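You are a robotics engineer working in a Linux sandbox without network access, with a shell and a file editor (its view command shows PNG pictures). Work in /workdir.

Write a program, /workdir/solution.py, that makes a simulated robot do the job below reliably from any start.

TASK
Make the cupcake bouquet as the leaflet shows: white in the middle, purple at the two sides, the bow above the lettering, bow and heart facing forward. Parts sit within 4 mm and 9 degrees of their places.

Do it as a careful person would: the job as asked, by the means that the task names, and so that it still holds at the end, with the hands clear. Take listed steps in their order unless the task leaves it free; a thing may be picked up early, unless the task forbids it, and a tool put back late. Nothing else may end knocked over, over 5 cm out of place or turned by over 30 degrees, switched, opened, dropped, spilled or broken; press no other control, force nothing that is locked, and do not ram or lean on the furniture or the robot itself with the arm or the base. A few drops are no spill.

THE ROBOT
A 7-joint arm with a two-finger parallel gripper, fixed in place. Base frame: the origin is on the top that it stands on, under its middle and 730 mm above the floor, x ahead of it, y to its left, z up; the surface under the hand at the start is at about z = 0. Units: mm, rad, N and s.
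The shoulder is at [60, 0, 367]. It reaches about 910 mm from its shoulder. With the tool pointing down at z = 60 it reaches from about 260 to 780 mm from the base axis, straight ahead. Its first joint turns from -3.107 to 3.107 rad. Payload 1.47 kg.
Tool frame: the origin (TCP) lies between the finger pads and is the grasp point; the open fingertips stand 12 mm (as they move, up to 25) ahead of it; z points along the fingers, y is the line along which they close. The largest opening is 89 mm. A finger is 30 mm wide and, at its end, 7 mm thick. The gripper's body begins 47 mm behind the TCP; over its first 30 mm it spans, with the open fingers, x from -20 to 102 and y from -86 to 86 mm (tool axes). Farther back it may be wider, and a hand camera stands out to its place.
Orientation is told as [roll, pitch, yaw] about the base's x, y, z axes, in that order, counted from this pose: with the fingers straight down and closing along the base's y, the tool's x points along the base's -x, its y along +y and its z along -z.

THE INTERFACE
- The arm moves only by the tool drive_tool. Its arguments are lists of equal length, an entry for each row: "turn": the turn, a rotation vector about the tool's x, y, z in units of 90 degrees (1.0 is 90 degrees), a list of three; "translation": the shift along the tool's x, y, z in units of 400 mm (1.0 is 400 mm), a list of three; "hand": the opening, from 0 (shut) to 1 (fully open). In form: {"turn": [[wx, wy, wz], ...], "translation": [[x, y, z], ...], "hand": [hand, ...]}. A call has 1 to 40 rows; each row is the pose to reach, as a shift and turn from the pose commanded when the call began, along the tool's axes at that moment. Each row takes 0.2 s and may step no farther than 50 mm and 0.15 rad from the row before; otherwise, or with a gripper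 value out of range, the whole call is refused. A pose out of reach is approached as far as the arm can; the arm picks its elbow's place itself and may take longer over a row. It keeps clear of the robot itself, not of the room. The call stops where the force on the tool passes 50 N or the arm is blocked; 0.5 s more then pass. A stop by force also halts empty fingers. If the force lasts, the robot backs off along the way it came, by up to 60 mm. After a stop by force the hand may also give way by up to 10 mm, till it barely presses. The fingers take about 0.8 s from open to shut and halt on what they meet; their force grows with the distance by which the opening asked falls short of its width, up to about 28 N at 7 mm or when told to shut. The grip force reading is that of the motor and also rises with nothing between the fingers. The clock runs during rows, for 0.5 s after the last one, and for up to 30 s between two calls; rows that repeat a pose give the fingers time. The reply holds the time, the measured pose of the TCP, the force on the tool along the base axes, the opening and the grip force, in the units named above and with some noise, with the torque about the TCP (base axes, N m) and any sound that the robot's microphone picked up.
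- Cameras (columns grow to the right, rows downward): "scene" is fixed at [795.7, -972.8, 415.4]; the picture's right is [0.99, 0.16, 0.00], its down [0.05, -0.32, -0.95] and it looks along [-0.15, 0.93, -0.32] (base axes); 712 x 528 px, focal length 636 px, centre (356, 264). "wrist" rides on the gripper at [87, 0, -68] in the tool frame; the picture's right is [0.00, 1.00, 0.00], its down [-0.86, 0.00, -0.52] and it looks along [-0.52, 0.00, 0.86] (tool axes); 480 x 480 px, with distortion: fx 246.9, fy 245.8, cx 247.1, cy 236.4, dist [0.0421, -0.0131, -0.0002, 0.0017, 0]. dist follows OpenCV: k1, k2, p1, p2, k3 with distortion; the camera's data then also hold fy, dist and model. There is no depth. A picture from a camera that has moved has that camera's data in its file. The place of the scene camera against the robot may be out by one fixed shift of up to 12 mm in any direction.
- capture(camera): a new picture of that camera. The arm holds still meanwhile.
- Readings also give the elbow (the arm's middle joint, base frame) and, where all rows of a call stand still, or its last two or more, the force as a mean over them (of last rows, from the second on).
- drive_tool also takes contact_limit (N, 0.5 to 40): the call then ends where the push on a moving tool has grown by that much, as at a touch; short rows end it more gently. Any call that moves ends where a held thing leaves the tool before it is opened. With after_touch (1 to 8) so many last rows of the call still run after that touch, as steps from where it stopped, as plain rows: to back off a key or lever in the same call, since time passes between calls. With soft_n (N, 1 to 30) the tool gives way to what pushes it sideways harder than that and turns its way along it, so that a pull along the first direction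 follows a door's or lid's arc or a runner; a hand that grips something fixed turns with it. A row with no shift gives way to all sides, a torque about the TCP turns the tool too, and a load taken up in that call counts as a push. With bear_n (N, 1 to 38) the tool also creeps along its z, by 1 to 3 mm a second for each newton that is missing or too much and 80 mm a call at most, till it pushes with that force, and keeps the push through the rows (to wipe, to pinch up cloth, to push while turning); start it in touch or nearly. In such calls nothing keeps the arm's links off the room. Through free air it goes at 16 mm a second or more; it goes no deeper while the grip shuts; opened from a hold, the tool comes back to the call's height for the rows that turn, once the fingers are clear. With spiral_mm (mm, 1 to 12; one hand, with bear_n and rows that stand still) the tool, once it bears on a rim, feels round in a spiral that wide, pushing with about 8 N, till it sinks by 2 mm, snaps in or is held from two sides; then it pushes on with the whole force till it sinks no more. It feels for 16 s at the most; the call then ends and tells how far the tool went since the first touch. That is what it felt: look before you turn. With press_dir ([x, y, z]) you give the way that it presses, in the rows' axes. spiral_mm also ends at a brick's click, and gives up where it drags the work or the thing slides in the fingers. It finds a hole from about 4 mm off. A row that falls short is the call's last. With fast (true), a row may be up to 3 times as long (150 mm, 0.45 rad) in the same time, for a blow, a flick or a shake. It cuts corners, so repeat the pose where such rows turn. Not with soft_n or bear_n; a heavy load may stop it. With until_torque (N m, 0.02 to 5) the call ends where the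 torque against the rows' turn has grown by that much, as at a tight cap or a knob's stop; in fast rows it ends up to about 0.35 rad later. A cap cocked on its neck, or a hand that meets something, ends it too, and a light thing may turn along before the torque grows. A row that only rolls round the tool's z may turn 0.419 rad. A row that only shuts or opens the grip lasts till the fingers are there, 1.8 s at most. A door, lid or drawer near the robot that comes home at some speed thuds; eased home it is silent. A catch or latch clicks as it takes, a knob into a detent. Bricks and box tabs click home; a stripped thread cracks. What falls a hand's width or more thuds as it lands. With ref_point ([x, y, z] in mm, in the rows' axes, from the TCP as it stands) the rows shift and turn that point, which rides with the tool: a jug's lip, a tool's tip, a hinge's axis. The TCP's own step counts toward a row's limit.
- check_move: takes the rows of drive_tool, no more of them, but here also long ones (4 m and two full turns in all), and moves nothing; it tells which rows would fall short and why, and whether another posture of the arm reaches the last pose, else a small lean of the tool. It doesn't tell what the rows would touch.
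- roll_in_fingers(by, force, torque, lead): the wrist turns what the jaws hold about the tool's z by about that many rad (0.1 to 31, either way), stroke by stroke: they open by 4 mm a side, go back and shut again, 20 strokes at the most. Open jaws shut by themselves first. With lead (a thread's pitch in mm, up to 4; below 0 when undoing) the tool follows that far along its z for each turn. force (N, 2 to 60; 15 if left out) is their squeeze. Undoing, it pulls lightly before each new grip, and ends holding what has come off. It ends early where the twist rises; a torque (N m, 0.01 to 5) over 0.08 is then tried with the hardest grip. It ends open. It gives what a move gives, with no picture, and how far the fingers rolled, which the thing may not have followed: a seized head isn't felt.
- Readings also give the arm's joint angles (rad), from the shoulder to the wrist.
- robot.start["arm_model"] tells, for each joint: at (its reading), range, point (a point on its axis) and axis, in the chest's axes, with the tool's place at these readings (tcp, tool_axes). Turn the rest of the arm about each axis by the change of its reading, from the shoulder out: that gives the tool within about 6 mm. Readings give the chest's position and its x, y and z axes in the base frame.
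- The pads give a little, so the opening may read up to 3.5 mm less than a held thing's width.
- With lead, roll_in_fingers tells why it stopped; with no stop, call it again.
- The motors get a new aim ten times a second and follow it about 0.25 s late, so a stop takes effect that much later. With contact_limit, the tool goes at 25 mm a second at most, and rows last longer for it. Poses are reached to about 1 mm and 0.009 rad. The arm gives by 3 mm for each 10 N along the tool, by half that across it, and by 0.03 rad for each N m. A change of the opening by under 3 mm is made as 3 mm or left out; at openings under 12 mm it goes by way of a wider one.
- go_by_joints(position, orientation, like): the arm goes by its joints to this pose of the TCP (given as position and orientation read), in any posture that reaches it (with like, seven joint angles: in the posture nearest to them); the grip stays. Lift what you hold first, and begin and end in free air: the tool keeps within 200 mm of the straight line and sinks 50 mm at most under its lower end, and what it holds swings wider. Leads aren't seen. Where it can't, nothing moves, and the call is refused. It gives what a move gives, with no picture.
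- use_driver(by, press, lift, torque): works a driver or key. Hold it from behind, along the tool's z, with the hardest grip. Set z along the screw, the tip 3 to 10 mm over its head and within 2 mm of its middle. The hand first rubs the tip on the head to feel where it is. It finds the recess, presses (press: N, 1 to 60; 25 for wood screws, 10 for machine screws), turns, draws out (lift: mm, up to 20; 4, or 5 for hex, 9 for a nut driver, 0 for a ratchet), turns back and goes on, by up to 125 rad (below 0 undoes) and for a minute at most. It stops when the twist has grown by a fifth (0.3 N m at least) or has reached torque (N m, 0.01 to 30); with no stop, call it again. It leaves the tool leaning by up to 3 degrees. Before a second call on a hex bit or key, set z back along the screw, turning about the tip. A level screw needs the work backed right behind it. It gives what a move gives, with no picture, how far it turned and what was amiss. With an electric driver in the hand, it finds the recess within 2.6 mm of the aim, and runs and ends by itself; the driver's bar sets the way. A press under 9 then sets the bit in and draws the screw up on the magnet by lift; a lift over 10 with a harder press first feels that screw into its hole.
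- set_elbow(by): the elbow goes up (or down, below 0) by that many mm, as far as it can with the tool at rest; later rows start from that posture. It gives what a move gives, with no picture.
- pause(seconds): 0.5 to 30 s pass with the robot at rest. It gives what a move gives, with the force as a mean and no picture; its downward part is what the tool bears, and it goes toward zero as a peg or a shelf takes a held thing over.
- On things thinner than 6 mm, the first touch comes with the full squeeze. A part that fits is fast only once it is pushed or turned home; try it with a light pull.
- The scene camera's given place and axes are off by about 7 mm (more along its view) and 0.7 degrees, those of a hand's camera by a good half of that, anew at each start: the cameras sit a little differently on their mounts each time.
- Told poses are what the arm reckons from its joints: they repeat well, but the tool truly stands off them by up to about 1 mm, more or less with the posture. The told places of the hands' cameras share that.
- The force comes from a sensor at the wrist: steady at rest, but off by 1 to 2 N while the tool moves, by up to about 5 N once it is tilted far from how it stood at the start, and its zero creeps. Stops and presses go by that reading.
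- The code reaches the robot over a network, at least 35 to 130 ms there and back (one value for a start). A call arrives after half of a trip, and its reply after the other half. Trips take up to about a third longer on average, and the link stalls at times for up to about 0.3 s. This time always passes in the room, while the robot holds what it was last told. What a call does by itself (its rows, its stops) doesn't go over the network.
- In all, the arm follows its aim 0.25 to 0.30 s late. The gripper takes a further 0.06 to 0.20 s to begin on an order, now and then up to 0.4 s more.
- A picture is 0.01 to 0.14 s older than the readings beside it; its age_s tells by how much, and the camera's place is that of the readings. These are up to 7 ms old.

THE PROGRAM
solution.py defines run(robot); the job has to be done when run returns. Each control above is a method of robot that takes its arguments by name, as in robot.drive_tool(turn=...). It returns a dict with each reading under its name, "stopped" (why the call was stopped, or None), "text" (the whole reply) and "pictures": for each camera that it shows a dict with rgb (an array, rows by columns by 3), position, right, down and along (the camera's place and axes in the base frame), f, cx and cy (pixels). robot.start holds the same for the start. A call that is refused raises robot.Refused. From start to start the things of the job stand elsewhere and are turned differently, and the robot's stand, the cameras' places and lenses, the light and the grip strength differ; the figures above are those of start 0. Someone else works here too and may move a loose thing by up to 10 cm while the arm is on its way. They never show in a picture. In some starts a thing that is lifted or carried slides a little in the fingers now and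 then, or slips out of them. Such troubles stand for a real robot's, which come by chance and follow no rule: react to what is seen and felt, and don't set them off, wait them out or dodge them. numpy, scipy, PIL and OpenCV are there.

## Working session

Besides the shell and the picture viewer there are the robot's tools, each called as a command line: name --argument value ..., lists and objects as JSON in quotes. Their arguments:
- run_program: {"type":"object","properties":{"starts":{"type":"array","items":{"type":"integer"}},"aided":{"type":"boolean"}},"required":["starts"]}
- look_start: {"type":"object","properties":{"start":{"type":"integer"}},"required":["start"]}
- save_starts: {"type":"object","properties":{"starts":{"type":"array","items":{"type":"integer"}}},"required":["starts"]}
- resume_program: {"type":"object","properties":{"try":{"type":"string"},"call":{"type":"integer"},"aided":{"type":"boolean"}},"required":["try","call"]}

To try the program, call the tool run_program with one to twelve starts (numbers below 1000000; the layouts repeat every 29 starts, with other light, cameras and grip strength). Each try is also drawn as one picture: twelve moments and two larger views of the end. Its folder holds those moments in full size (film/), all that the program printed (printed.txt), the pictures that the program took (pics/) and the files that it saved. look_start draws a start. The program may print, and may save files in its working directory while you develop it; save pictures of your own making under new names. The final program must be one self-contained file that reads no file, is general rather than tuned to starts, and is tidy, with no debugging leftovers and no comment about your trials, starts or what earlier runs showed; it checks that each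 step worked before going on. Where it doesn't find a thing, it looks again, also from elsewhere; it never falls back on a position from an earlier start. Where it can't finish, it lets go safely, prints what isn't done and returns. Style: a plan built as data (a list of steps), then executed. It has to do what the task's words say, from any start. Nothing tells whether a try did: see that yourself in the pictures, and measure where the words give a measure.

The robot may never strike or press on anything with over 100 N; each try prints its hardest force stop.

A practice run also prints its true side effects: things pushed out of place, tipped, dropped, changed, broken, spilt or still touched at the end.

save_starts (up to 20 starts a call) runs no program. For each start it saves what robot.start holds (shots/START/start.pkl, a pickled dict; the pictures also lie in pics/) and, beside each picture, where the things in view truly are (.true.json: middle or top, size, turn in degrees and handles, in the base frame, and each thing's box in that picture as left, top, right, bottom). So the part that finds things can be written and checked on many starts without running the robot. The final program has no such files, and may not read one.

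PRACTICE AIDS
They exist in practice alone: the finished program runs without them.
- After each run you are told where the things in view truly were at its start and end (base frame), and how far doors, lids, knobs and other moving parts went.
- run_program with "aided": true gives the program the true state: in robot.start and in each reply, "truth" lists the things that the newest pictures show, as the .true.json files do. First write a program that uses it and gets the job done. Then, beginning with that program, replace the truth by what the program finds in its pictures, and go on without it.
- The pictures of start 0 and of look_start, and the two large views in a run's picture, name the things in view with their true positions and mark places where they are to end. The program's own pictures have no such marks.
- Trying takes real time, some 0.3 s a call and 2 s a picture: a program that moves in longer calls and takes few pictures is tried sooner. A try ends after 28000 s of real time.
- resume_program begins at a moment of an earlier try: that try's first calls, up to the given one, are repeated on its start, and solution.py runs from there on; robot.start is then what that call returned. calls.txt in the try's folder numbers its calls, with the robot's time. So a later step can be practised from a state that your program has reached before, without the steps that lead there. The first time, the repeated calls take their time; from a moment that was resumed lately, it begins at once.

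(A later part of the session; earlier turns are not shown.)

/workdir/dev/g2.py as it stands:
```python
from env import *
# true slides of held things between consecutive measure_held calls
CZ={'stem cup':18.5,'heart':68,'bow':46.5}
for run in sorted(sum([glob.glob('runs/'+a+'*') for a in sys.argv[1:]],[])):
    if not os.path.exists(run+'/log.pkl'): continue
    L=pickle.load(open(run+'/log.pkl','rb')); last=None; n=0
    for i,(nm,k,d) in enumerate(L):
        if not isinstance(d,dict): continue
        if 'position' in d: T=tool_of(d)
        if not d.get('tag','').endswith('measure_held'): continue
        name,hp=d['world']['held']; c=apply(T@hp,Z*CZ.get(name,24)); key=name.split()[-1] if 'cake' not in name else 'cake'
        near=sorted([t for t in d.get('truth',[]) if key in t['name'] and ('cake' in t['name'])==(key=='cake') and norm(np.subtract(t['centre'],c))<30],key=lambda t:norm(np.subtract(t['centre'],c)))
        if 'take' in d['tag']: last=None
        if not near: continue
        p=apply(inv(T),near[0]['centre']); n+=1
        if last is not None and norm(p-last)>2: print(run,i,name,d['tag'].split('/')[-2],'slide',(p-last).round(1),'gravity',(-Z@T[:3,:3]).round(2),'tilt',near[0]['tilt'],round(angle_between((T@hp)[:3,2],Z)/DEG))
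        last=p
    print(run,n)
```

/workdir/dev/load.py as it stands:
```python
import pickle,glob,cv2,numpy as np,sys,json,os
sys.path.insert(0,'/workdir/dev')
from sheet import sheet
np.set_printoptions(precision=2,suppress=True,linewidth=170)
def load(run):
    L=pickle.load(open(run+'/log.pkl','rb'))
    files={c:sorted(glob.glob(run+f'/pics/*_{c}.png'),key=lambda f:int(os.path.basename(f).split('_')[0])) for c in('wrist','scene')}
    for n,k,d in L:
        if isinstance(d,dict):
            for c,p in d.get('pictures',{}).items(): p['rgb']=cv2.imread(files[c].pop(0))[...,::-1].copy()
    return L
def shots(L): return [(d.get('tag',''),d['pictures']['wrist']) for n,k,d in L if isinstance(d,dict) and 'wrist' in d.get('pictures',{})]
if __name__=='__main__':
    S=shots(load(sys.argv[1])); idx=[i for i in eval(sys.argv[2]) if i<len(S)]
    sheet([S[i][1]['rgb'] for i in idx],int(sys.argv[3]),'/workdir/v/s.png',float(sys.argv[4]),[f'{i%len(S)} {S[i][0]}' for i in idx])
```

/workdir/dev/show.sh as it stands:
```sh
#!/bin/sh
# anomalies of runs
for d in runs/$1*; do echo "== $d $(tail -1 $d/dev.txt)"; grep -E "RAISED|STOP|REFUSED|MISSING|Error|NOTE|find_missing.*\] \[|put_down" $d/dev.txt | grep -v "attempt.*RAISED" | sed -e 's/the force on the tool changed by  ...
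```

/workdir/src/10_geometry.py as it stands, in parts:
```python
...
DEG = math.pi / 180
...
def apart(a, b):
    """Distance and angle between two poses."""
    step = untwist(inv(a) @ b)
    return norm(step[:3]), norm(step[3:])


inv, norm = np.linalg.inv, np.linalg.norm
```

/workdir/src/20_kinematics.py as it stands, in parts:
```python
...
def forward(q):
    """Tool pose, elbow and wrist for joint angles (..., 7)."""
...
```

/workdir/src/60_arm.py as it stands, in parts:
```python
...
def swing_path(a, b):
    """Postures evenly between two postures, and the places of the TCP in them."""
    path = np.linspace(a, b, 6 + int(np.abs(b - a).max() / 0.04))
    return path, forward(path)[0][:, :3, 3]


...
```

```bash
cd /workdir; dev/show.sh 029 170 24; python3 dev/g2.py 029
```

```text
== runs/029_start0 real 452 cpu 25 calls 215 pics 50
148 REFUSED insert/hover_over/go_to_work/go/travel/<genexpr>/swing it found no way there; nothing moved [438. -68. 187.] [-0.45 -0.06  0.12  2.61  0.78  0.62 -0.03]
150 REFUSED insert/hover_over/go_to_work/go/travel/<genexpr>/swing it found no way there; nothing moved [ 457. -222.  202.] [-0.62  0.01  0.04  2.61 -0.68  0.09  0.2 ]
151 REFUSED insert/hover_over/go_to_work/go/travel/<genexpr>/swing it found no way there; nothing moved [ 533. -269.  301.] [-0.48  0.02 -0.    2.29 -0.99  0.39  0.13]
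152 REFUSED insert/hover_over/go_to_work/go/travel/<genexpr>/swing it found no way there; nothing moved [ 533. -269.  301.] [-0.48  0.02 -0.    2.29 -0.99  0.39  0.13]
c152 p49 insert [stem cup@front left] RAISED NoWay('the arm has no clear way')
153 REFUSED insert/hover_over/go_to_work/go/travel/<genexpr>/swing it found no way there; nothing moved [ 452. -210.  173.] [-0.44  0.08 -0.14  2.66 -0.5  -0.02  0.26]
155 REFUSED insert/hover_over/go_to_work/go/travel/<genexpr>/swing it found no way there; nothing moved [ 513. -204.  272.] [-0.24 -0.06 -0.3   2.57 -0.74 -0.04  0.6 ]
157 REFUSED insert/hover_over/go_to_work/go/travel/<genexpr>/swing it found no way there; nothing moved [ 618. -118.  552.] [-0.39 -0.27  0.11  2.22 -0.78  0.07  0.66]
158 REFUSED insert/hover_over/go_to_work/go/travel/<genexpr>/swing it found no way there; nothing moved [653. -39. 727.] [-0.15 -0.2  -0.01  1.93 -0.61 -0.08  0.46]
c158 p49 insert [stem cup@front left] RAISED NoWay('the arm has no clear way')
159 REFUSED insert/hover_over/go_to_work/go/travel/<genexpr>/swing it found no way there; nothing moved [ 703. -156.  476.] [-0.36  0.1   0.09  1.92 -1.    0.19 -0.1 ]
160 REFUSED insert/hover_over/go_to_work/go/travel/<genexpr>/swing it found no way there; nothing moved [ 697. -166.  511.] [-0.43  0.06  0.16  1.89 -1.02  0.25 -0.07]
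161 REFUSED insert/hover_over/go_to_work/go/travel/<genexpr>/swing it found no way there; nothing moved [ 682. -188.  554.] [-0.37  0.    0.09  1.86 -1.01  0.34 -0.07]
162 REFUSED insert/hover_over/go_to_work/go/travel/<genexpr>/swing it found no way there; nothing moved [ 650. -101.  662.] [-0.21 -0.2  -0.01  1.93 -1.    0.19 -0.1 ]
c162 p49 insert [stem cup@front right] RAISED NoWay('the arm has no clear way')
163 REFUSED insert/hover_over/go_to_work/go/travel/<genexpr>/swing it found no way there; nothing moved [ 702. -193.  470.] [-0.35  0.14  0.04  1.88 -0.93  0.25  0.1 ]
164 REFUSED insert/hover_over/go_to_work/go/travel/<genexpr>/swing it found no way there; nothing moved [ 692. -201.  504.] [-0.39  0.08  0.08  1.87 -0.95  0.31  0.13]
165 REFUSED insert/hover_over/go_to_work/go/travel/<genexpr>/swing it found no way there; nothing moved [ 686. -217.  548.] [-0.41  0.06  0.11  1.8  -0.97  0.39  0.16]
166 REFUSED insert/hover_over/go_to_work/go/travel/<genexpr>/swing it found no way there; nothing moved [ 642. -133.  643.] [-0.21 -0.2  -0.01  1.93 -1.14  0.33  0.36]
c166 p49 insert [stem cup@front right] RAISED NoWay('the arm has no clear way')
167 REFUSED insert/hover_over/go_to_work/go/travel/<genexpr>/swing it found no way there; nothing moved [718. -61. 494.] [-0.2   0.08  0.08  1.9  -1.1   0.21  0.4 ]
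168 REFUSED insert/hover_over/go_to_work/go/travel/<genexpr>/swing it found no way there; nothing moved [711. -78. 531.] [-0.18  0.03  0.06  1.88 -1.1   0.28  0.4 ]
169 REFUSED insert/hover_over/go_to_work/go/travel/<genexpr>/swing it found no way there; nothing moved [658. -46. 654.] [-0.31 -0.2   0.18  1.93 -1.1   0.21  0.4 ]
170 REFUSED insert/hover_over/go_to_work/go/travel/<genexpr>/swing it found no way there; nothing moved [658. -46. 654.] [-0.31 -0.2   0.18  1.93 -1.1   0.21  0.4 ]
Stopped because the arm has no clear way. Not done: stem cup (front left), stem cup (front right), stem cup (middle), purple cupcake (left), purple cupcake (right), pink cupcake (back left), pink cupcake (back right), pink cupcake (front left), pink cupcake (front right), white cupcake (middle), heart (back), bow (front).
== runs/029_start13 real 2227 cpu 204 calls 807 pics 307
50 STOP insert/lower_into/slide stopped in row 14: TOUCH None [0.3, 1.2, 0.2]
c213 p72 take [<purple cupcake [ 145.  -359.7   30.9] t0.0> [[[48 0 29 [12 8] [52 43.30]] A A]]] RAISED Trouble('the purple cupcake has shifted')
   held 0.39 44.1 2.4 [-0.02 -0.02 -0.09] [-0.   -1.2   0.01] NOTE
407 STOP insert/lower_into/slide stopped in row 8: TOUCH None [0.2, -0.2, 0.7]
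410 STOP insert/lower_into/slide stopped in row 4: TOUCH None [0.1, 0.0, 0.7]
   held 0.38 12.2 22.1 [ 0.09  0.02 -0.14] [-0.13 -0.   -0.05] NOTE
416 STOP insert/lower_into/slide stopped in row 8: TOUCH None [0.1, 0.0, 0.9]
419 STOP insert/lower_into/slide stopped in row 4: TOUCH None [-0.1, -0.3, 0.7]
   held 0.36 12.2 22.1 [ 0.38 -0.04 -1.02] [-0.02 -3.22 -0.01] NOTE
   seat heart back 1 score 0.08 tilt 0.4 0.7 [-0.45  0.8   0.1 ] NOTE
   seat heart back 3 score 0.03 tilt 1.6 1.9 [-0.42 -1.44 -1.36] NOTE
c436 p137 check_seat [heart@back [V]] RAISED Lost('the heart is not where it was')
   on pot NOTE heart 0.07238636443393377 [ -2.78  51.66 125.  ] [ 0.92 -0.39 -0.04]
   MISSING ['heart']
   on pot NOTE heart 0.10777560427575962 [-18.68 103.13 208.41] [-0.08  0.1   0.99]
   MISSING ['heart']
   on pot NOTE heart 0.07946675087017424 [  6.44  53.23 125.47] [ 0.07  0.99 -0.09]
   MISSING ['heart']
   on pot NOTE heart 0.10149119965408132 [-18.17 100.41 207.87] [-0.05  0.06  1.  ]
   MISSING ['heart']
   on pot NOTE heart 0.0976901887719443 [  6.21  52.8  125.6 ] [ 0.06  0.99 -0.08]
   MISSING ['heart']
562 STOP insert/lower_into/slide stopped in row 10: TOUCH None [0.6, -0.5, 1.2]
565 STOP insert/lower_into/slide stopped in row 6: TOUCH None [0.6, -0.4, 1.1]
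Stopped because no heart was found. Not done: heart (back), bow (front).
== runs/029_start2 real 1882 cpu 131 calls 746 pics 284
   held 0.39 44.1 2.3 [ 0.16 -0.14  0.28] [-0.02 -3.4   0.  ] NOTE
   held 0.82 12.1 25.0 [-0.95 -0.03  4.27] [-0.01 17.94 -0.  ] NOTE
392 STOP insert/slide stopped in row 4: TOUCH None [-1.1, -0.9, -0.4]
394 STOP insert/slide stopped in row 2: TOUCH None [-1.1, -0.9, -0.8]
395 STOP insert/lower_into/slide stopped in row 7: TOUCH None [-0.9, -0.7, 1.3]
398 STOP insert/lower_into/slide stopped in row 7: TOUCH None [-1.0, -0.5, 1.4]
   seat heart back 1 score 0.00 tilt 0.0 0.0 [0. 0. 0.] NOTE
   seat heart back 3 score 0.01 tilt 2.8 2.9 [-0.07  0.31 -0.  ] NOTE
c414 p129 check_seat [heart@back [V]] RAISED Lost('the heart is not where it was')
   on pot NOTE heart 0.08872802476523141 [-11.47  96.82 208.41] [-0.04  0.1   0.99]
   MISSING ['heart']
   on pot NOTE heart 0.1079488880515028 [-12.59  37.43  93.74] [ 0.99  0.   -0.16]
   MISSING ['heart']
   on pot NOTE heart 0.07198408497176581 [-15.94  35.81  94.3 ] [ 0.69 -0.72 -0.05]
   MISSING ['heart']
   on pot NOTE heart 0.11236053311818459 [-14.    38.07  91.82] [ 0.99 -0.   -0.14]
   MISSING ['heart']
   on pot NOTE heart 0.06595948313637569 [-16.69  34.33  89.61] [ 1.    0.04 -0.03]
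   MISSING ['heart']
   on pot NOTE heart 0.11400956483403313 [-15.06  38.53  88.53] [ 0.98 -0.02 -0.17]
   MISSING ['heart']
   on pot NOTE heart 0.09998162846552147 [-11.75  38.38  89.17] [0.97 0.22 0.08]
   MISSING ['heart']
   on pot NOTE heart 0.11140266415015436 [-17.03  38.81  86.85] [ 0.99 -0.03 -0.14]
Stopped because no heart was found. Not done: heart (back).
== runs/029_start4 real 1001 cpu 51 calls 382 pics 115
   held 0.28 48.6 16.1 [0.13 0.   0.2 ] [ 0.   -0.16  0.  ] NOTE
195 STOP insert/lower_into/slide stopped in row 14: TOUCH None [1.0, 0.3, 0.0]
c370 p114 insert [white cupcake@middle] RAISED NoWay('the arm has no clear way')
c370 p114 insert [white cupcake@middle] RAISED NoWay('the arm has no clear way')
c370 p114 insert [white cupcake@middle] RAISED NoWay('the arm has no clear way')
c370 p114 insert [white cupcake@middle] RAISED NoWay('the arm has no clear way')
c370 p114 insert [white cupcake@middle] RAISED NoWay('the arm has no clear way')
c370 p114 insert [white cupcake@middle] RAISED NoWay('the arm has no clear way')
374 REFUSED finish/put_down/hover_over/go_to_work/go/travel/<genexpr>/swing it found no way there; nothing moved [115. 574. 575.] [ 1.67 -0.2  -0.19  1.93  0.04  0.59  0.
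375 REFUSED finish/put_down/hover_over/go_to_work/go/travel/<genexpr>/swing it found no way there; nothing moved [ 90. 259. 176.] [ 1.65 -0.27 -0.22  2.78 -0.04  0.84  0.
376 REFUSED finish/put_down/hover_over/go_to_work/go/travel/<genexpr>/swing it found no way there; nothing moved [ 98. 332. 246.] [ 1.75 -0.19 -0.3   2.45 -0.03  1.08  0.
377 REFUSED finish/put_down/hover_over/go_to_work/go/travel/<genexpr>/swing it found no way there; nothing moved [115. 574. 575.] [ 1.67 -0.2  -0.19  1.93  0.04  0.59  0.
c377 p114 put_down [] RAISED NoWay('the arm has no clear way')
378 REFUSED finish/stand_back/go/travel/<genexpr>/swing it found no way there; nothing moved [363. 291. 440.] [ 0.56 -0.2   0.19  1.93  0.04  1.41 -0.03]
379 REFUSED finish/stand_back/go/travel/<genexpr>/swing it found no way there; nothing moved [363. 291. 440.] [ 0.56 -0.2   0.19  1.93  0.04  1.41 -0.03]
380 REFUSED finish/stand_back/go/travel/<genexpr>/swing it found no way there; nothing moved [363. 291. 440.] [ 0.56 -0.2   0.19  1.93  0.04  1.41 -0.03]
381 REFUSED finish/stand_back/go/travel/<genexpr>/swing it found no way there; nothing moved [363. 291. 440.] [ 0.56 -0.2   0.19  1.93  0.04  1.41 -0.03]
Stopped because the arm has no clear way. Not done: white cupcake (middle), heart (back), bow (front).
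runs/029_start0 17
runs/029_start13 69
runs/029_start2 60
runs/029_start4 139 stem cup insert slide [1.  1.8 0.3] gravity [0.04 0.29 0.96] tilt 24 24
runs/029_start4 168 stem cup insert slide [ 1.  -1.5  1.4] gravity [0.5  0.35 0.79] tilt 24 24
runs/029_start4 53
```

```bash
cd /workdir; cat > dev/r1.py <<'EOF'
from env import *
rows=[]
for r in sorted(glob.glob('runs/0[1-9]*')):
    if not os.path.exists(r+'/log.pkl'): continue
    L=pickle.load(open(r+'/log.pkl','rb'))
    for i,(n,k,d) in enumerate(L):
        if n=='go_by_joints':
            b=np.array(k['like']); path,track=swing_path(q,b); Ts=forward(path)[0]
            up=Ts[:,2,:3]; tilt=np.degrees(np.arccos(np.clip(up@up[0],-1,1))); te=np.degrees(np.arccos(np.clip(up@up[-1],-1,1)))
            rows.append((r[5:],i,isinstance(d,dict),gf>0.8,np.abs(b-q).max(),tilt[-1],tilt.max(),np.minimum(tilt,te).max(),apart(Ts[0],Ts[-1])[1]/DEG,norm(track[-1]-track[0]),np.degrees(np.arccos(-up[[0,-1],2])).round(), np.abs(np.array(d['joint angles'])-b).max() if isinstance(d,dict) else 0))
        if isinstance(d,dict) and 'joint angles' in d: q=np.array(d['joint angles']); gf=d['grip_force']
f=lambda x:f"{x[0]} {x[1]} ok{int(x[2])} held{int(x[3])} dq{x[4]:.1f} tiltend {x[5]:.0f} max {x[6]:.0f} mid {x[7]:.0f} rot {x[8]:.0f} d{x[9]:.0f} lean{x[10]} {x[11]:.2f}"
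ref=[x for x in rows if not x[2]]; print(len(rows),len(ref))
for x in sorted(ref,key=lambda x:x[6])[:22]: print(f(x))
print()
for x in sorted([x for x in rows if x[2] and x[3]],key=lambda x:-x[6])[:8]: print(f(x))
print()
for x in sorted([x for x in rows if x[2] and not x[3]],key=lambda x:-x[6])[:2]: print(f(x))
EOF
python3 dev/r1.py
```

```text
1289 94
017_start11 297 ok0 held0 dq2.1 tiltend 0 max 6 mid 6 rot 120 d121 lean[11. 11.] 0.00
017_start11 294 ok0 held0 dq2.1 tiltend 0 max 6 mid 6 rot 120 d101 lean[11. 11.] 0.00
017_start11 296 ok0 held0 dq2.1 tiltend 0 max 6 mid 6 rot 120 d101 lean[11. 11.] 0.00
029_start0 153 ok0 held1 dq1.5 tiltend 6 max 8 mid 7 rot 77 d203 lean[30. 24.] 0.00
017_start20 395 ok0 held0 dq2.1 tiltend 11 max 11 mid 8 rot 134 d232 lean[ 0. 11.] 0.00
017_start20 399 ok0 held0 dq2.1 tiltend 11 max 11 mid 7 rot 109 d210 lean[ 0. 11.] 0.00
017_start20 397 ok0 held0 dq2.1 tiltend 11 max 11 mid 7 rot 109 d210 lean[ 0. 11.] 0.00
017_start11 299 ok0 held0 dq2.1 tiltend 11 max 11 mid 7 rot 110 d195 lean[ 0. 11.] 0.00
029_start0 200 ok0 held1 dq1.0 tiltend 9 max 13 mid 4 rot 30 d118 lean[56. 65.] 0.00
029_start0 155 ok0 held1 dq1.5 tiltend 8 max 13 mid 10 rot 80 d227 lean[30. 38.] 0.00
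029_start0 150 ok0 held1 dq1.3 tiltend 13 max 15 mid 7 rot 68 d221 lean[30. 26.] 0.00
029_start0 171 ok0 held1 dq1.0 tiltend 7 max 15 mid 8 rot 43 d214 lean[56. 62.] 0.00
029_start0 179 ok0 held1 dq1.1 tiltend 14 max 15 mid 10 rot 39 d143 lean[56. 62.] 0.00
029_start0 187 ok0 held1 dq1.2 tiltend 5 max 16 mid 12 rot 47 d284 lean[56. 60.] 0.00
029_start0 180 ok0 held1 dq1.1 tiltend 13 max 16 mid 8 rot 43 d148 lean[56. 65.] 0.00
029_start4 374 ok0 held1 dq1.3 tiltend 17 max 17 mid 8 rot 39 d449 lean[63. 47.] 0.00
029_start4 377 ok0 held1 dq1.3 tiltend 17 max 17 mid 8 rot 39 d449 lean[63. 47.] 0.00
029_start0 159 ok0 held1 dq1.3 tiltend 8 max 17 mid 14 rot 60 d316 lean[56. 59.] 0.00
029_start0 172 ok0 held1 dq1.0 tiltend 10 max 17 mid 8 rot 47 d214 lean[56. 66.] 0.00
029_start0 188 ok0 held1 dq1.2 tiltend 8 max 18 mid 11 rot 51 d287 lean[56. 62.] 0.00
029_start0 160 ok0 held1 dq1.2 tiltend 9 max 18 mid 13 rot 63 d318 lean[56. 61.] 0.00
029_start0 195 ok0 held1 dq1.1 tiltend 15 max 19 mid 12 rot 56 d237 lean[56. 62.] 0.00

029_start2 241 ok1 held1 dq1.0 tiltend 85 max 85 mid 42 rot 87 d486 lean[56. 29.] 0.06
029_start4 215 ok1 held1 dq1.6 tiltend 73 max 73 mid 38 rot 86 d716 lean[44. 33.] 0.03
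029_start13 299 ok1 held1 dq0.7 tiltend 67 max 67 mid 33 rot 67 d603 lean[15. 52.] 0.03
029_start13 324 ok1 held1 dq1.0 tiltend 66 max 66 mid 32 rot 66 d622 lean[15. 60.] 0.09
029_start4 214 ok1 held1 dq0.9 tiltend 64 max 64 mid 31 rot 64 d581 lean[21. 44.] 0.01
029_start2 169 ok1 held1 dq1.2 tiltend 63 max 63 mid 31 rot 80 d315 lean[32. 32.] 0.01
029_start2 240 ok1 held1 dq0.8 tiltend 63 max 63 mid 30 rot 63 d584 lean[15. 57.] 0.01
029_start0 156 ok1 held1 dq0.6 tiltend 51 max 51 mid 24 rot 60 d383 lean[30. 56.] 0.01

029_start4 358 ok1 held0 dq1.1 tiltend 89 max 89 mid 46 rot 89 d404 lean[31. 58.] 0.01
029_start4 360 ok1 held0 dq1.6 tiltend 71 max 71 mid 41 rot 80 d533 lean[56. 15.] 0.02/workdir/dev/r1.py:10: RuntimeWarning: invalid value encountered in arccos
  rows.append((r[5:],i,isinstance(d,dict),gf>0.8,np.abs(b-q).max(),tilt[-1],tilt.max(),np.minimum(tilt,te).max(),apart(Ts[0],Ts[-1])[1]/DEG,norm(track[-1]-track[0]),np.degrees(np.arccos(-up[[0,-1],2])).round(), np.abs(np.array(d['joint angles'])-b).max() if isinstance(d,dict) else 0))
```

```bash
cd /workdir; cat > dev/r2.py <<'EOF'
from env import *
np.set_printoptions(precision=2,suppress=True,linewidth=200)
for r,ids in eval(sys.argv[1]):
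    L=pickle.load(open('runs/'+r+'/log.pkl','rb')); print(r)
    for i,(n,k,d) in enumerate(L):
        if i==ids[0]: print('   from',p,q,op)
        if i in ids and n=='go_by_joints':
            print(i,'ok ' if isinstance(d,dict) else 'REF',np.round(k['position']),np.array(k['like']),(np.array(d['joint angles']),round(d['time_s']-t,1)) if isinstance(d,dict) else '')
        if isinstance(d,dict) and 'joint angles' in d: q=np.array(d['joint angles']); p=d['position']; op=d['opening']; t=d['time_s']
EOF
python3 dev/r2.py "[('029_start0',range(146,161)),('029_start4',range(371,379)),('017_start11',range(292,303)),('028_start20',range(452,459))]"
```

```text
029_start0
   from [345.5, -39.5, 36.8] [-0.72  0.66 -0.1   2.72 -1.32 -0.61 -0.55] 48.5
148 REF [438. -68. 187.] [-0.45 -0.06  0.12  2.61  0.78  0.62 -0.03] 
149 ok  [346. -40. 146.] [-0.67  0.24 -0.13  2.66 -2.03 -0.63  0.3 ] (array([-0.61,  0.24, -0.19,  2.66, -2.02, -0.63,  0.29]), 1.8)
150 REF [ 457. -222.  202.] [-0.62  0.01  0.04  2.61 -0.68  0.09  0.2 ] 
151 REF [ 533. -269.  301.] [-0.48  0.02 -0.    2.29 -0.99  0.39  0.13] 
152 REF [ 533. -269.  301.] [-0.48  0.02 -0.    2.29 -0.99  0.39  0.13] 
153 REF [ 452. -210.  173.] [-0.44  0.08 -0.14  2.66 -0.5  -0.02  0.26] 
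154 ok  [368. -43. 206.] [-0.32  0.11 -0.39  2.51 -2.25 -0.76  0.7 ] (array([-0.33,  0.11, -0.38,  2.52, -2.25, -0.76,  0.69]), 1.7)
155 REF [ 513. -204.  272.] [-0.24 -0.06 -0.3   2.57 -0.74 -0.04  0.6 ] 
156 ok  [531. 105. 521.] [-0.35 -0.2   0.19  1.93 -2.25 -0.76  0.69] (array([-0.34, -0.2 ,  0.17,  1.94, -2.25, -0.75,  0.69]), 2.3)
157 REF [ 618. -118.  552.] [-0.39 -0.27  0.11  2.22 -0.78  0.07  0.66] 
158 REF [653. -39. 727.] [-0.15 -0.2  -0.01  1.93 -0.61 -0.08  0.46] 
159 REF [ 703. -156.  476.] [-0.36  0.1   0.09  1.92 -1.    0.19 -0.1 ] 
160 REF [ 697. -166.  511.] [-0.43  0.06  0.16  1.89 -1.02  0.25 -0.07] 
029_start4
   from [194.6, -7.5, 98.1] [ 0.98  0.7  -1.34  2.81 -2.12 -0.78  2.01] 44.5
371 ok  [333. -15. 328.] [ 1.14  0.67 -1.7   2.08 -2.58 -1.48  2.55] (array([ 1.14,  0.71, -1.73,  2.09, -2.56, -1.49,  2.52]), 8.6)
372 ok  [498. 216. 307.] [ 1.27  0.46 -1.32  2.04 -1.93 -0.96  1.94] (array([ 1.26,  0.45, -1.3 ,  2.04, -1.94, -0.95,  1.95]), 1.7)
373 ok  [519. 441. 435.] [ 1.4   0.24 -0.94  2.   -1.27 -0.44  1.33] (array([ 1.34,  0.22, -0.87,  2.01, -1.27, -0.42,  1.3 ]), 1.7)
374 REF [115. 574. 575.] [ 1.67 -0.2  -0.19  1.93  0.04  0.59  0.1 ] 
375 REF [ 90. 259. 176.] [ 1.65 -0.27 -0.22  2.78 -0.04  0.84  0.17] 
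376 REF [ 98. 332. 246.] [ 1.75 -0.19 -0.3   2.45 -0.03  1.08  0.17] 
377 REF [115. 574. 575.] [ 1.67 -0.2  -0.19  1.93  0.04  0.59  0.1 ] 
378 REF [363. 291. 440.] [ 0.56 -0.2   0.19  1.93  0.04  1.41 -0.03] 
017_start11
   from [101.9, -294.9, 98.0] [-1.23  0.15 -0.22  2.64  0.17  0.62  0.1 ] 41.9
292 ok  [ 111. -350.  315.] [-1.37 -0.54 -0.05  2.63 -0.04  0.85  0.03] (array([-1.33, -0.54, -0.08,  2.63, -0.06,  0.86,  0.05]), 2.0)
294 REF [ 149. -256.  315.] [-1.32 -0.63 -0.05  2.63  0.16  1.24 -2.09] 
295 ok  [ 111. -349.  375.] [-1.37 -0.59 -0.05  2.49 -0.04  1.05  0.03] (array([-1.32, -0.59, -0.08,  2.48, -0.06,  1.05,  0.06]), 1.5)
296 REF [ 149. -256.  375.] [-1.38 -0.66 -0.01  2.47  0.17  1.42 -2.09] 
297 REF [ 149. -256.  445.] [-1.3  -0.64 -0.07  2.26  0.14  1.6  -2.02] 
298 ok  [ 198. -397.  440.] [-1.45 -0.2   0.19  1.93  0.04  1.41 -0.03] (array([-1.38, -0.2 ,  0.13,  1.93,  0.02,  1.41, -0.02]), 1.8)
299 REF [ 149. -256.  315.] [-1.32 -0.63 -0.05  2.63  0.16  1.24 -2.09] 
300 ok  [  49. -270.  315.] [-1.53 -0.63  0.05  2.62 -0.16  1.24  2.09] (array([-1.51, -0.63,  0.04,  2.63, -0.16,  1.24,  2.09]), 3.4)
028_start20
   from [754.8, -351.7, 145.9] [-0.5   1.04 -0.01  1.14  0.48  0.54  2.3 ] 14.0
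452 REF [ 421. -258.  265.] [-0.3   0.3  -0.01  1.93 -0.63  1.44  0.23] 
453 ok  [ 755. -353.  207.] [-0.5   0.94 -0.02  1.15  0.44  0.63  2.35] (array([-0.49,  0.94, -0.04,  1.15,  0.47,  0.63,  2.34]), 2.0)
454 REF [ 421. -258.  265.] [-0.3   0.3  -0.01  1.93 -0.63  1.44  0.23] 
455 ok  [ 754. -353.  335.] [-0.52  0.83 -0.01  0.99  0.33  0.89  2.49] (array([-0.51,  0.83, -0.03,  0.99,  0.34,  0.89,  2.48]), 2.0)
456 ok  [ 601. -271.  295.] [-0.49  0.52  0.09  1.42 -0.16  1.25  1.33] (array([-0.46,  0.52,  0.04,  1.42, -0.13,  1.25,  1.31]), 2.2)
457 ok  [ 421. -258.  335.] [-0.46  0.22  0.19  1.85 -0.65  1.61  0.17] (array([-0.43,  0.22,  0.15,  1.85, -0.64,  1.6 ,  0.16]), 2.2)
458 ok  [ 421. -258.  205.] [-0.26  0.4  -0.06  1.97 -0.63  1.32  0.3 ] (array([-0.28,  0.41, -0.04,  1.97, -0.64,  1.32,  0.3 ]), 1.3)
```

```bash
cd /workdir && wc -l src/*.py && cat src/10_geometry.py src/20_kinematics.py src/30_shapes.py
```

```text
   91 src/10_geometry.py
  103 src/20_kinematics.py
  147 src/30_shapes.py
  291 src/40_vision.py
  167 src/50_search.py
  144 src/55_plan.py
  151 src/60_arm.py
  115 src/70_grips.py
  478 src/80_job.py
 1687 total
"""Builds the cupcake bouquet: seven stem cups, seven cupcakes, then the heart and the bow.

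Everything is found with the wrist camera, by fitting shape models to the edges in its pictures.
Grips and paths are chosen with a model of the arm and of what stands on the table.
Lengths are in mm, angles in rad, forces in N.
"""
import contextlib
import copy
import functools
import itertools
import math
from collections import Counter, namedtuple

import cv2
import numpy as np
from scipy.optimize import minimize
from scipy.spatial.transform import Rotation


# ---------------------------------------------------------------- poses (4 x 4 matrices)

X, Y, Z = np.eye(3)
DEG = math.pi / 180


def unit(v):
    v = np.asarray(v, float)
    return v / (np.linalg.norm(v, axis=-1, keepdims=True) + 1e-12)


def wrap(angle):
    return (angle + math.pi) % (2 * math.pi) - math.pi


def around(count):
    return np.arange(count) * 2 * math.pi / count


def about(axis, angle):
    """Rotation matrices about coordinate axis 0, 1 or 2."""
    angle = np.asarray(angle, float)
    i, j = (axis + 1) % 3, (axis + 2) % 3
    m = np.zeros(angle.shape + (3, 3))
    m[..., axis, axis] = 1
    m[..., i, i] = m[..., j, j] = np.cos(angle)
    m[..., j, i] = np.sin(angle)
    m[..., i, j] = -m[..., j, i]
    return m


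def pose(place=(0, 0, 0), axes=np.eye(3)):
    place = np.asarray(place, float)
    t = np.zeros(np.broadcast_shapes(place.shape[:-1], axes.shape[:-2]) + (4, 4))
    t[..., :3, :3], t[..., :3, 3], t[..., 3, 3] = axes, place, 1
    return t


def turn(axis, angle):
    return pose(axes=about(axis, angle))


def twist(vector):
    """The pose given by a shift and a rotation vector."""
    return pose(vector[:3], Rotation.from_rotvec(vector[3:6]).as_matrix())


def untwist(t):
    return np.r_[t[:3, 3], Rotation.from_matrix(t[:3, :3]).as_rotvec()]


def axes_along(z, x_hint):
    z = unit(z)
    x = unit(x_hint - z * (x_hint @ z))
    return np.c_[x, np.cross(z, x), z]


def apply(t, points):
    return np.asarray(points, float) @ t[:3, :3].T + t[:3, 3]


def angle_between(a, b):
    return math.acos(np.clip(unit(a) @ unit(b), -1, 1))


def apart(a, b):
    """Distance and angle between two poses."""
    step = untwist(inv(a) @ b)
    return norm(step[:3]), norm(step[3:])


inv, norm = np.linalg.inv, np.linalg.norm


# ---------------------------------------------------------------- the arm's shape

SHOULDER = np.array([60.0, 0, 367])
UPPER_ARM = np.array([52.5, 0, 293])
FOREARM = np.array([-77.5, 0, 342.5])
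WRIST_TO_TCP = np.array([-76.0, 0, 246.8])
FLANGE_AXES = np.diag([-1.0, -1, 1])
DOWN_AXES = np.diag([-1.0, 1, -1])
JOINT_MIN = np.array([-3.054, -2.024, -3.054, 0.4, -3.054, -1.658, -3.054])  # 0.4: elbow straight
JOINT_MAX = np.array([3.054, 2.059, 3.054, 3.159, 3.054, 3.106, 3.054])
FULL_OPENING = 89.0


def forward(q):
    """Tool pose, elbow and wrist for joint angles (..., 7)."""
    q = np.moveaxis(np.asarray(q, float), -1, 0)
    upper = about(2, q[0]) @ about(1, q[1]) @ about(2, q[2])
    fore = upper @ about(1, q[3])
    hand = fore @ about(2, q[4]) @ about(1, q[5])
    elbow = SHOULDER + upper @ UPPER_ARM
    wrist = elbow + fore @ FOREARM
    return pose(wrist + hand @ WRIST_TO_TCP, hand @ about(2, q[6]) @ FLANGE_AXES), elbow, wrist


def joint_solutions(tools, samples):
    """Postures for tool poses (n, 4, 4), sampled over the last joint, and the pose each is for."""
    index = np.repeat(np.arange(len(tools)), samples)
    q7 = np.tile(np.linspace(-2.95, 2.95, samples), len(tools))
    hand = tools[index, :3, :3] @ FLANGE_AXES @ about(2, -q7)
    reach = np.einsum('nji,nj->ni', hand, tools[index, :3, 3] - SHOULDER) - WRIST_TO_TCP
    a, b = norm(UPPER_ARM), norm(FOREARM)
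    with np.errstate(invalid='ignore', divide='ignore'):
        bend = np.arccos(((reach ** 2).sum(1) - a * a - b * b) / (2 * a * b))
        q4 = angle_between(UPPER_ARM, FOREARM) + bend
        span = about(1, -q4) @ UPPER_ARM + FOREARM
        roll = np.arcsin(-reach[:, 1] / span[:, 0])
    ok = np.isfinite(roll)
    index, q7, hand, reach, q4, span, roll = (v[ok] for v in (index, q7, hand, reach, q4, span, roll))
    found = []
    for q5 in (roll, wrap(math.pi - roll)):
        q6 = wrap(np.arctan2(span[:, 0] * np.cos(q5), span[:, 2]) - np.arctan2(reach[:, 0], reach[:, 2]))
        m = hand @ about(1, -q6) @ about(2, -q5) @ about(1, -q4)
        for s in (1, -1):
            found.append(np.c_[np.arctan2(s * m[:, 1, 2], s * m[:, 0, 2]),
                               s * np.arccos(np.clip(m[:, 2, 2], -1, 1)),
                               np.arctan2(s * m[:, 2, 1], -s * m[:, 2, 0]), q4, q5, q6, q7])
    q, index = np.vstack(found), np.tile(index, 4)
    ok = (joint_room(q) > 0.08).all(1)
    return q[ok], index[ok]


def joint_room(q):
    return np.minimum(q - JOINT_MIN, JOINT_MAX - q)


def awkwardness(q):
    """Low with the elbow up, the wrist bent and every joint far from its ends."""
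    cramped = (np.maximum(0, 1 - joint_room(q) / 0.45) ** 2).sum(-1)
    straight = np.exp(-((q[..., 5] + 0.17) / 0.3) ** 2)
    return 1.5 * q[..., 2] ** 2 + 0.25 * q[..., 4] ** 2 + 0.03 * q[..., 6] ** 2 + 4 * cramped + 2 * straight


def postures(tools, near=None, samples=90):
    """The best posture for each tool pose, if asked close to a given one; NaN where there is none."""
    tools = np.asarray(tools)
    q, index = joint_solutions(tools, samples)
    cost = awkwardness(q)
    if near is not None:
        cost = 0.1 * cost + ((q - np.broadcast_to(near, (len(tools), 7))[index]) ** 2).sum(1)
    order = np.lexsort((cost, index))
    solved, first = np.unique(index[order], return_index=True)
    best = np.full((len(tools), 7), np.nan)
    best[solved] = q[order[first]]
    return best


def fingertip(opening):
    """How far ahead of the TCP the fingertips stand: they swing on links 55 mm long."""
    return math.sqrt(55 ** 2 - (opening / 2 - 9) ** 2) - 30


def hand_balls(opening):
    """Balls (x, y, z, radius) that fill the fingers, the gripper and its camera, in tool axes."""
    half, tip = opening / 2, fingertip(opening)
    finger = [(x, half + 3.5, tip - back, 3.8) for x in (-11.5, -4, 4, 11.5) for back in (3.5, 10)]
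    finger += [(x, half + 6.5, tip - back, 7.5) for x in (-8, 8) for back in (19, 31)]
    finger += [(x, half + 11, tip - 46, 11) for x in (-5, 5)]
    finger += [(0, half + 21, tip - 64, 12), (0, half + 32, tip - 85, 11)]
    side = finger + [(0, 31, -68, 24), (0, 40, -58, 14), (0, 22, -100, 31), (0, 15, -135, 37)]
    middle = [(0, 0, -68, 24), (-38, 0, -100, 22), (-38, 0, -120, 22), (93, 0, -78, 23),
              (68, 0, -104, 10), (50, 0, -122, 10), (0, 0, -175, 41), (0, 0, -215, 43), (0, 0, -255, 45)]
    return np.array(side + [(x, -y, z, r) for x, y, z, r in side] + middle, float)


def robot_balls(q, hand):
    """Centres (n, k, 3) and radii (k) of the balls that fill the hand and the arm in postures q."""
    tool, elbow, wrist = forward(q)
    centres = hand[:, :3] @ tool[:, :3, :3].transpose(0, 2, 1) + tool[:, None, :3, 3]
    share = np.linspace(0, 1, 7)[:, None]
    forearm = elbow[:, None] * (1 - share) + wrist[:, None] * share
    return np.concatenate([centres, forearm], 1), np.r_[hand[:, 3], 62, 62, 58, 55, 52, 52, 55]


# ---------------------------------------------------------------- shapes, made of convex parts

DIRECTIONS = np.array([Z, -Z] + [about(2, a) @ about(1, b) @ Z for a in around(24) for b in around(24)[1:12]])
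FAR = 45.0  # clearances above this are not told apart


class Part:
    """A convex piece of a thing. The outlines of traced parts are sought in the pictures.

    A part of the colour 'hollow' is the dark mouth of an opening and is seen from one side only.
    """

    def __init__(self, points, colour=None, traced=True, facing=None, layer=0):
        self.points, self.colour, self.facing, self.layer = points, colour, facing, layer
        self.traced = traced and colour is not None
        self.centre = (points.min(0) + points.max(0)) / 2
        self.radius = norm(points - self.centre, axis=1).max()
        self.support = (points @ DIRECTIONS.T).max(0)

    def moved(self, t):
        facing = None if self.facing is None else t[:3, :3] @ self.facing
        return Part(apply(t, self.points), self.colour, self.traced, facing, self.layer)


def lathe(*profile, sides=32):
    return np.array([(r * math.cos(a), r * math.sin(a), z) for r, z in profile for a in around(sides)])


def block(xs, ys, zs):
    return np.array(list(itertools.product(xs, ys, zs)), float)


def slab(outline, thickness, side=1):
    return np.array([(side * x, y, z) for x, z in outline for y in (-thickness / 2, thickness / 2)])


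class Kind:
    """A sort of thing. Its frame has the origin at its foot and z along its axis."""

    def __init__(self, name, parts, middle):
        self.name, self.parts, self.middle = name, parts, np.array([0, 0, middle], float)
        self.radius = max(norm(p.points - self.middle, axis=1).max() for p in parts)


class Thing:
    def __init__(self, kind, at):
        self.kind, self.pose = kind, at

    @property
    def middle(self):
        return apply(self.pose, self.kind.middle)

    @property
    def axis(self):
        return self.pose[:3, 2]


def socket(azimuth, radius, height, tilt):
    """The frame of a socket's mouth on the pot, whose lettering faces -y."""
    return turn(2, (azimuth + 90) * DEG) @ pose((0, -radius, height), about(0, tilt * DEG))


ROUND_SOCKETS = {'right': socket(0, 66.2, 99.9, 24), 'back right': socket(60, 66.2, 99.9, 24),
                 'back left': socket(120, 66.2, 99.9, 24), 'left': socket(180, 66.2, 99.9, 24),
                 'front left': socket(240, 66.2, 99.9, 24), 'front right': socket(300, 66.2, 99.9, 24),
                 'middle': socket(0, 0, 117.5, 0)}
SQUARE_SOCKETS = {'back': socket(90, 66.8, 96.9, 0), 'front': socket(270, 81.4, 92.3, 35)}
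SOCKETS = {**ROUND_SOCKETS, **SQUARE_SOCKETS}


def pot_parts():
    parts = [Part(lathe((66, 0), (81, 62), (81, 69))),
             Part(lathe((74.7, 69.0), (56, 80), (38, 87), (19, 91.5), sides=64), 'olive', layer=-20)]
    for name, mouth in SOCKETS.items():
        if name in ROUND_SOCKETS:
            tube, hole = lathe((8.5, -24), (8.5, 0)), lathe((4.6, -2.7))
        else:
            tube, hole = block((-6.5, 6.5), (-6.5, 6.5), (-25, 0)), block((-3.25, 3.25), (-3.25, 3.25), [-2.2])
        parts += [Part(apply(mouth, tube), 'green', traced=False),
                  Part(apply(mouth, hole), 'hollow', facing=mouth[:3, 2])]
    return parts


def cupcake(colour):
    return Kind(colour + ' cupcake', [Part(lathe((17.5, 0), (24.4, 27), (23.4, 30)), 'golden'),
                                      Part(lathe((23.2, 32.4), (23.6, 34.2), (21.6, 40), (12, 46)), colour)], 28)


@functools.cache
def as_seated(kind):
    """What shows of a part in its place: a cupcake's foot is hidden, and its foil case mirrors the cup."""
    if kind not in CUPCAKES:
        return kind
    case, cake = lathe((20.3, 11), (23.9, 25)), lathe((23.9, 25), (24.4, 27), (23.4, 30))
    return Kind(kind.name, [Part(case), Part(cake, 'golden'), kind.parts[1]], 28)


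def stick(length):
    return Part(block((-3, 3), (-3, 3), (0, length)), 'white')


HEART_LOBE = [(0, 90.5), (20.5, 112), (24.3, 119), (24.8, 124), (23, 130), (18, 134.6), (12, 136), (6, 134), (0, 127)]
BOW_WING = [(4, 72), (22, 65.5), (26.5, 69), (27.5, 87), (22, 93), (4, 84)]
BOW_TAIL = [(4, 72), (7, 57), (15, 60), (10, 70)]
SHEET = pose((0, -96, 0), about(0, 59 * DEG))
POSTS = [(x, y) for x in (-70, 0, 70, 140) for y in (-37, 37)] + [(-145, 37)]

POT = Kind('pot', pot_parts(), 80)
CUP = Kind('stem cup', [Part(lathe((4, 0), (4, 20)), 'green'), Part(lathe((24.8, 20.2), (25.1, 36.2)), 'green'),
                        Part(lathe((22.6, 36.2)), 'hollow', facing=Z)], 28.5)
CUPCAKES = WHITE, PINK, PURPLE = cupcake('white'), cupcake('pink'), cupcake('purple')
HEART = Kind('heart', [stick(92)] + [Part(slab(HEART_LOBE, 12, side), 'red') for side in (1, -1)], 120)
BOW = Kind('bow', [stick(72), Part(block((-5.5, 5.5), (-7, 7), (72, 86)), 'pink')]
           + [Part(slab(outline, thickness, side), 'pink')
              for outline, thickness in ((BOW_WING, 10), (BOW_TAIL, 3)) for side in (1, -1)], 79)
PICKS = HEART, BOW
BULK = {CUP: [(6, 7), (28, 27)], HEART: [(5, 6), (30, 8), (55, 8), (80, 10), (115, 29)],  # balls: height, radius
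        BOW: [(5, 6), (30, 8), (77, 31)], **{kind: [(14, 23), (28, 26)] for kind in CUPCAKES}}
RACK = Kind('rack', [Part(block((-170, 170), (-70, 70), (0, 8)), 'wood', layer=-200)]
            + [Part(lathe((10, 8), (10, 30), sides=12) + (x, y, 0), 'wood', traced=False) for x, y in POSTS], 8)
LEAFLET = Kind('leaflet', [Part(np.r_[apply(SHEET, block((-218, 218), (-4, 310), (0, 6))),
                                      block((-218, 218), [102], [0])], layer=-40)], 130)
FINGERS = Kind('fingers', [part for s in (1, -1) for part in (
    Part(block((-14.8, 14.8), (s * 44.4, s * 52), (-12, 12.1)), 'black'),
    Part(block((-20, 20), (s * 41, s * 65), (-28, -8)), layer=100))], 0)
STAND = Thing(Kind('stand', [Part(points) for points in (
    block((-130, 141), (-126, 216), (85, 119)), lathe((112, 0), (112, 85)),
    lathe((64, 119), (52, 300)) + (60, 0, 0), lathe((80, 300), (80, 430)) + (60, 0, 0),
    lathe((32, 119), (32, 1500)) + (-100, 170, 0))], 200), np.eye(4))


def clearance(centres, radii, things):
    """The least gap between balls (..., k) and the table or any of the things."""
    radii = np.broadcast_to(radii, centres.shape[:-1]).ravel()
    flat = centres.reshape(-1, 3)
    gap = np.minimum(flat[:, 2] - radii, FAR)
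    for thing in things:
        near = np.flatnonzero(norm(flat - thing.middle, axis=1) - radii - thing.kind.radius < gap)
        local = apply(inv(thing.pose), flat[near])
        for part in thing.kind.parts:
            close = norm(local - part.centre, axis=1) - radii[near] - part.radius < gap[near]
            if part.facing is None and close.any():
                i = near[close]
                gap[i] = np.minimum(gap[i], (local[close] @ DIRECTIONS.T - part.support).max(1) - radii[i])
    return gap.reshape(centres.shape[:-1]).min(-1)
```

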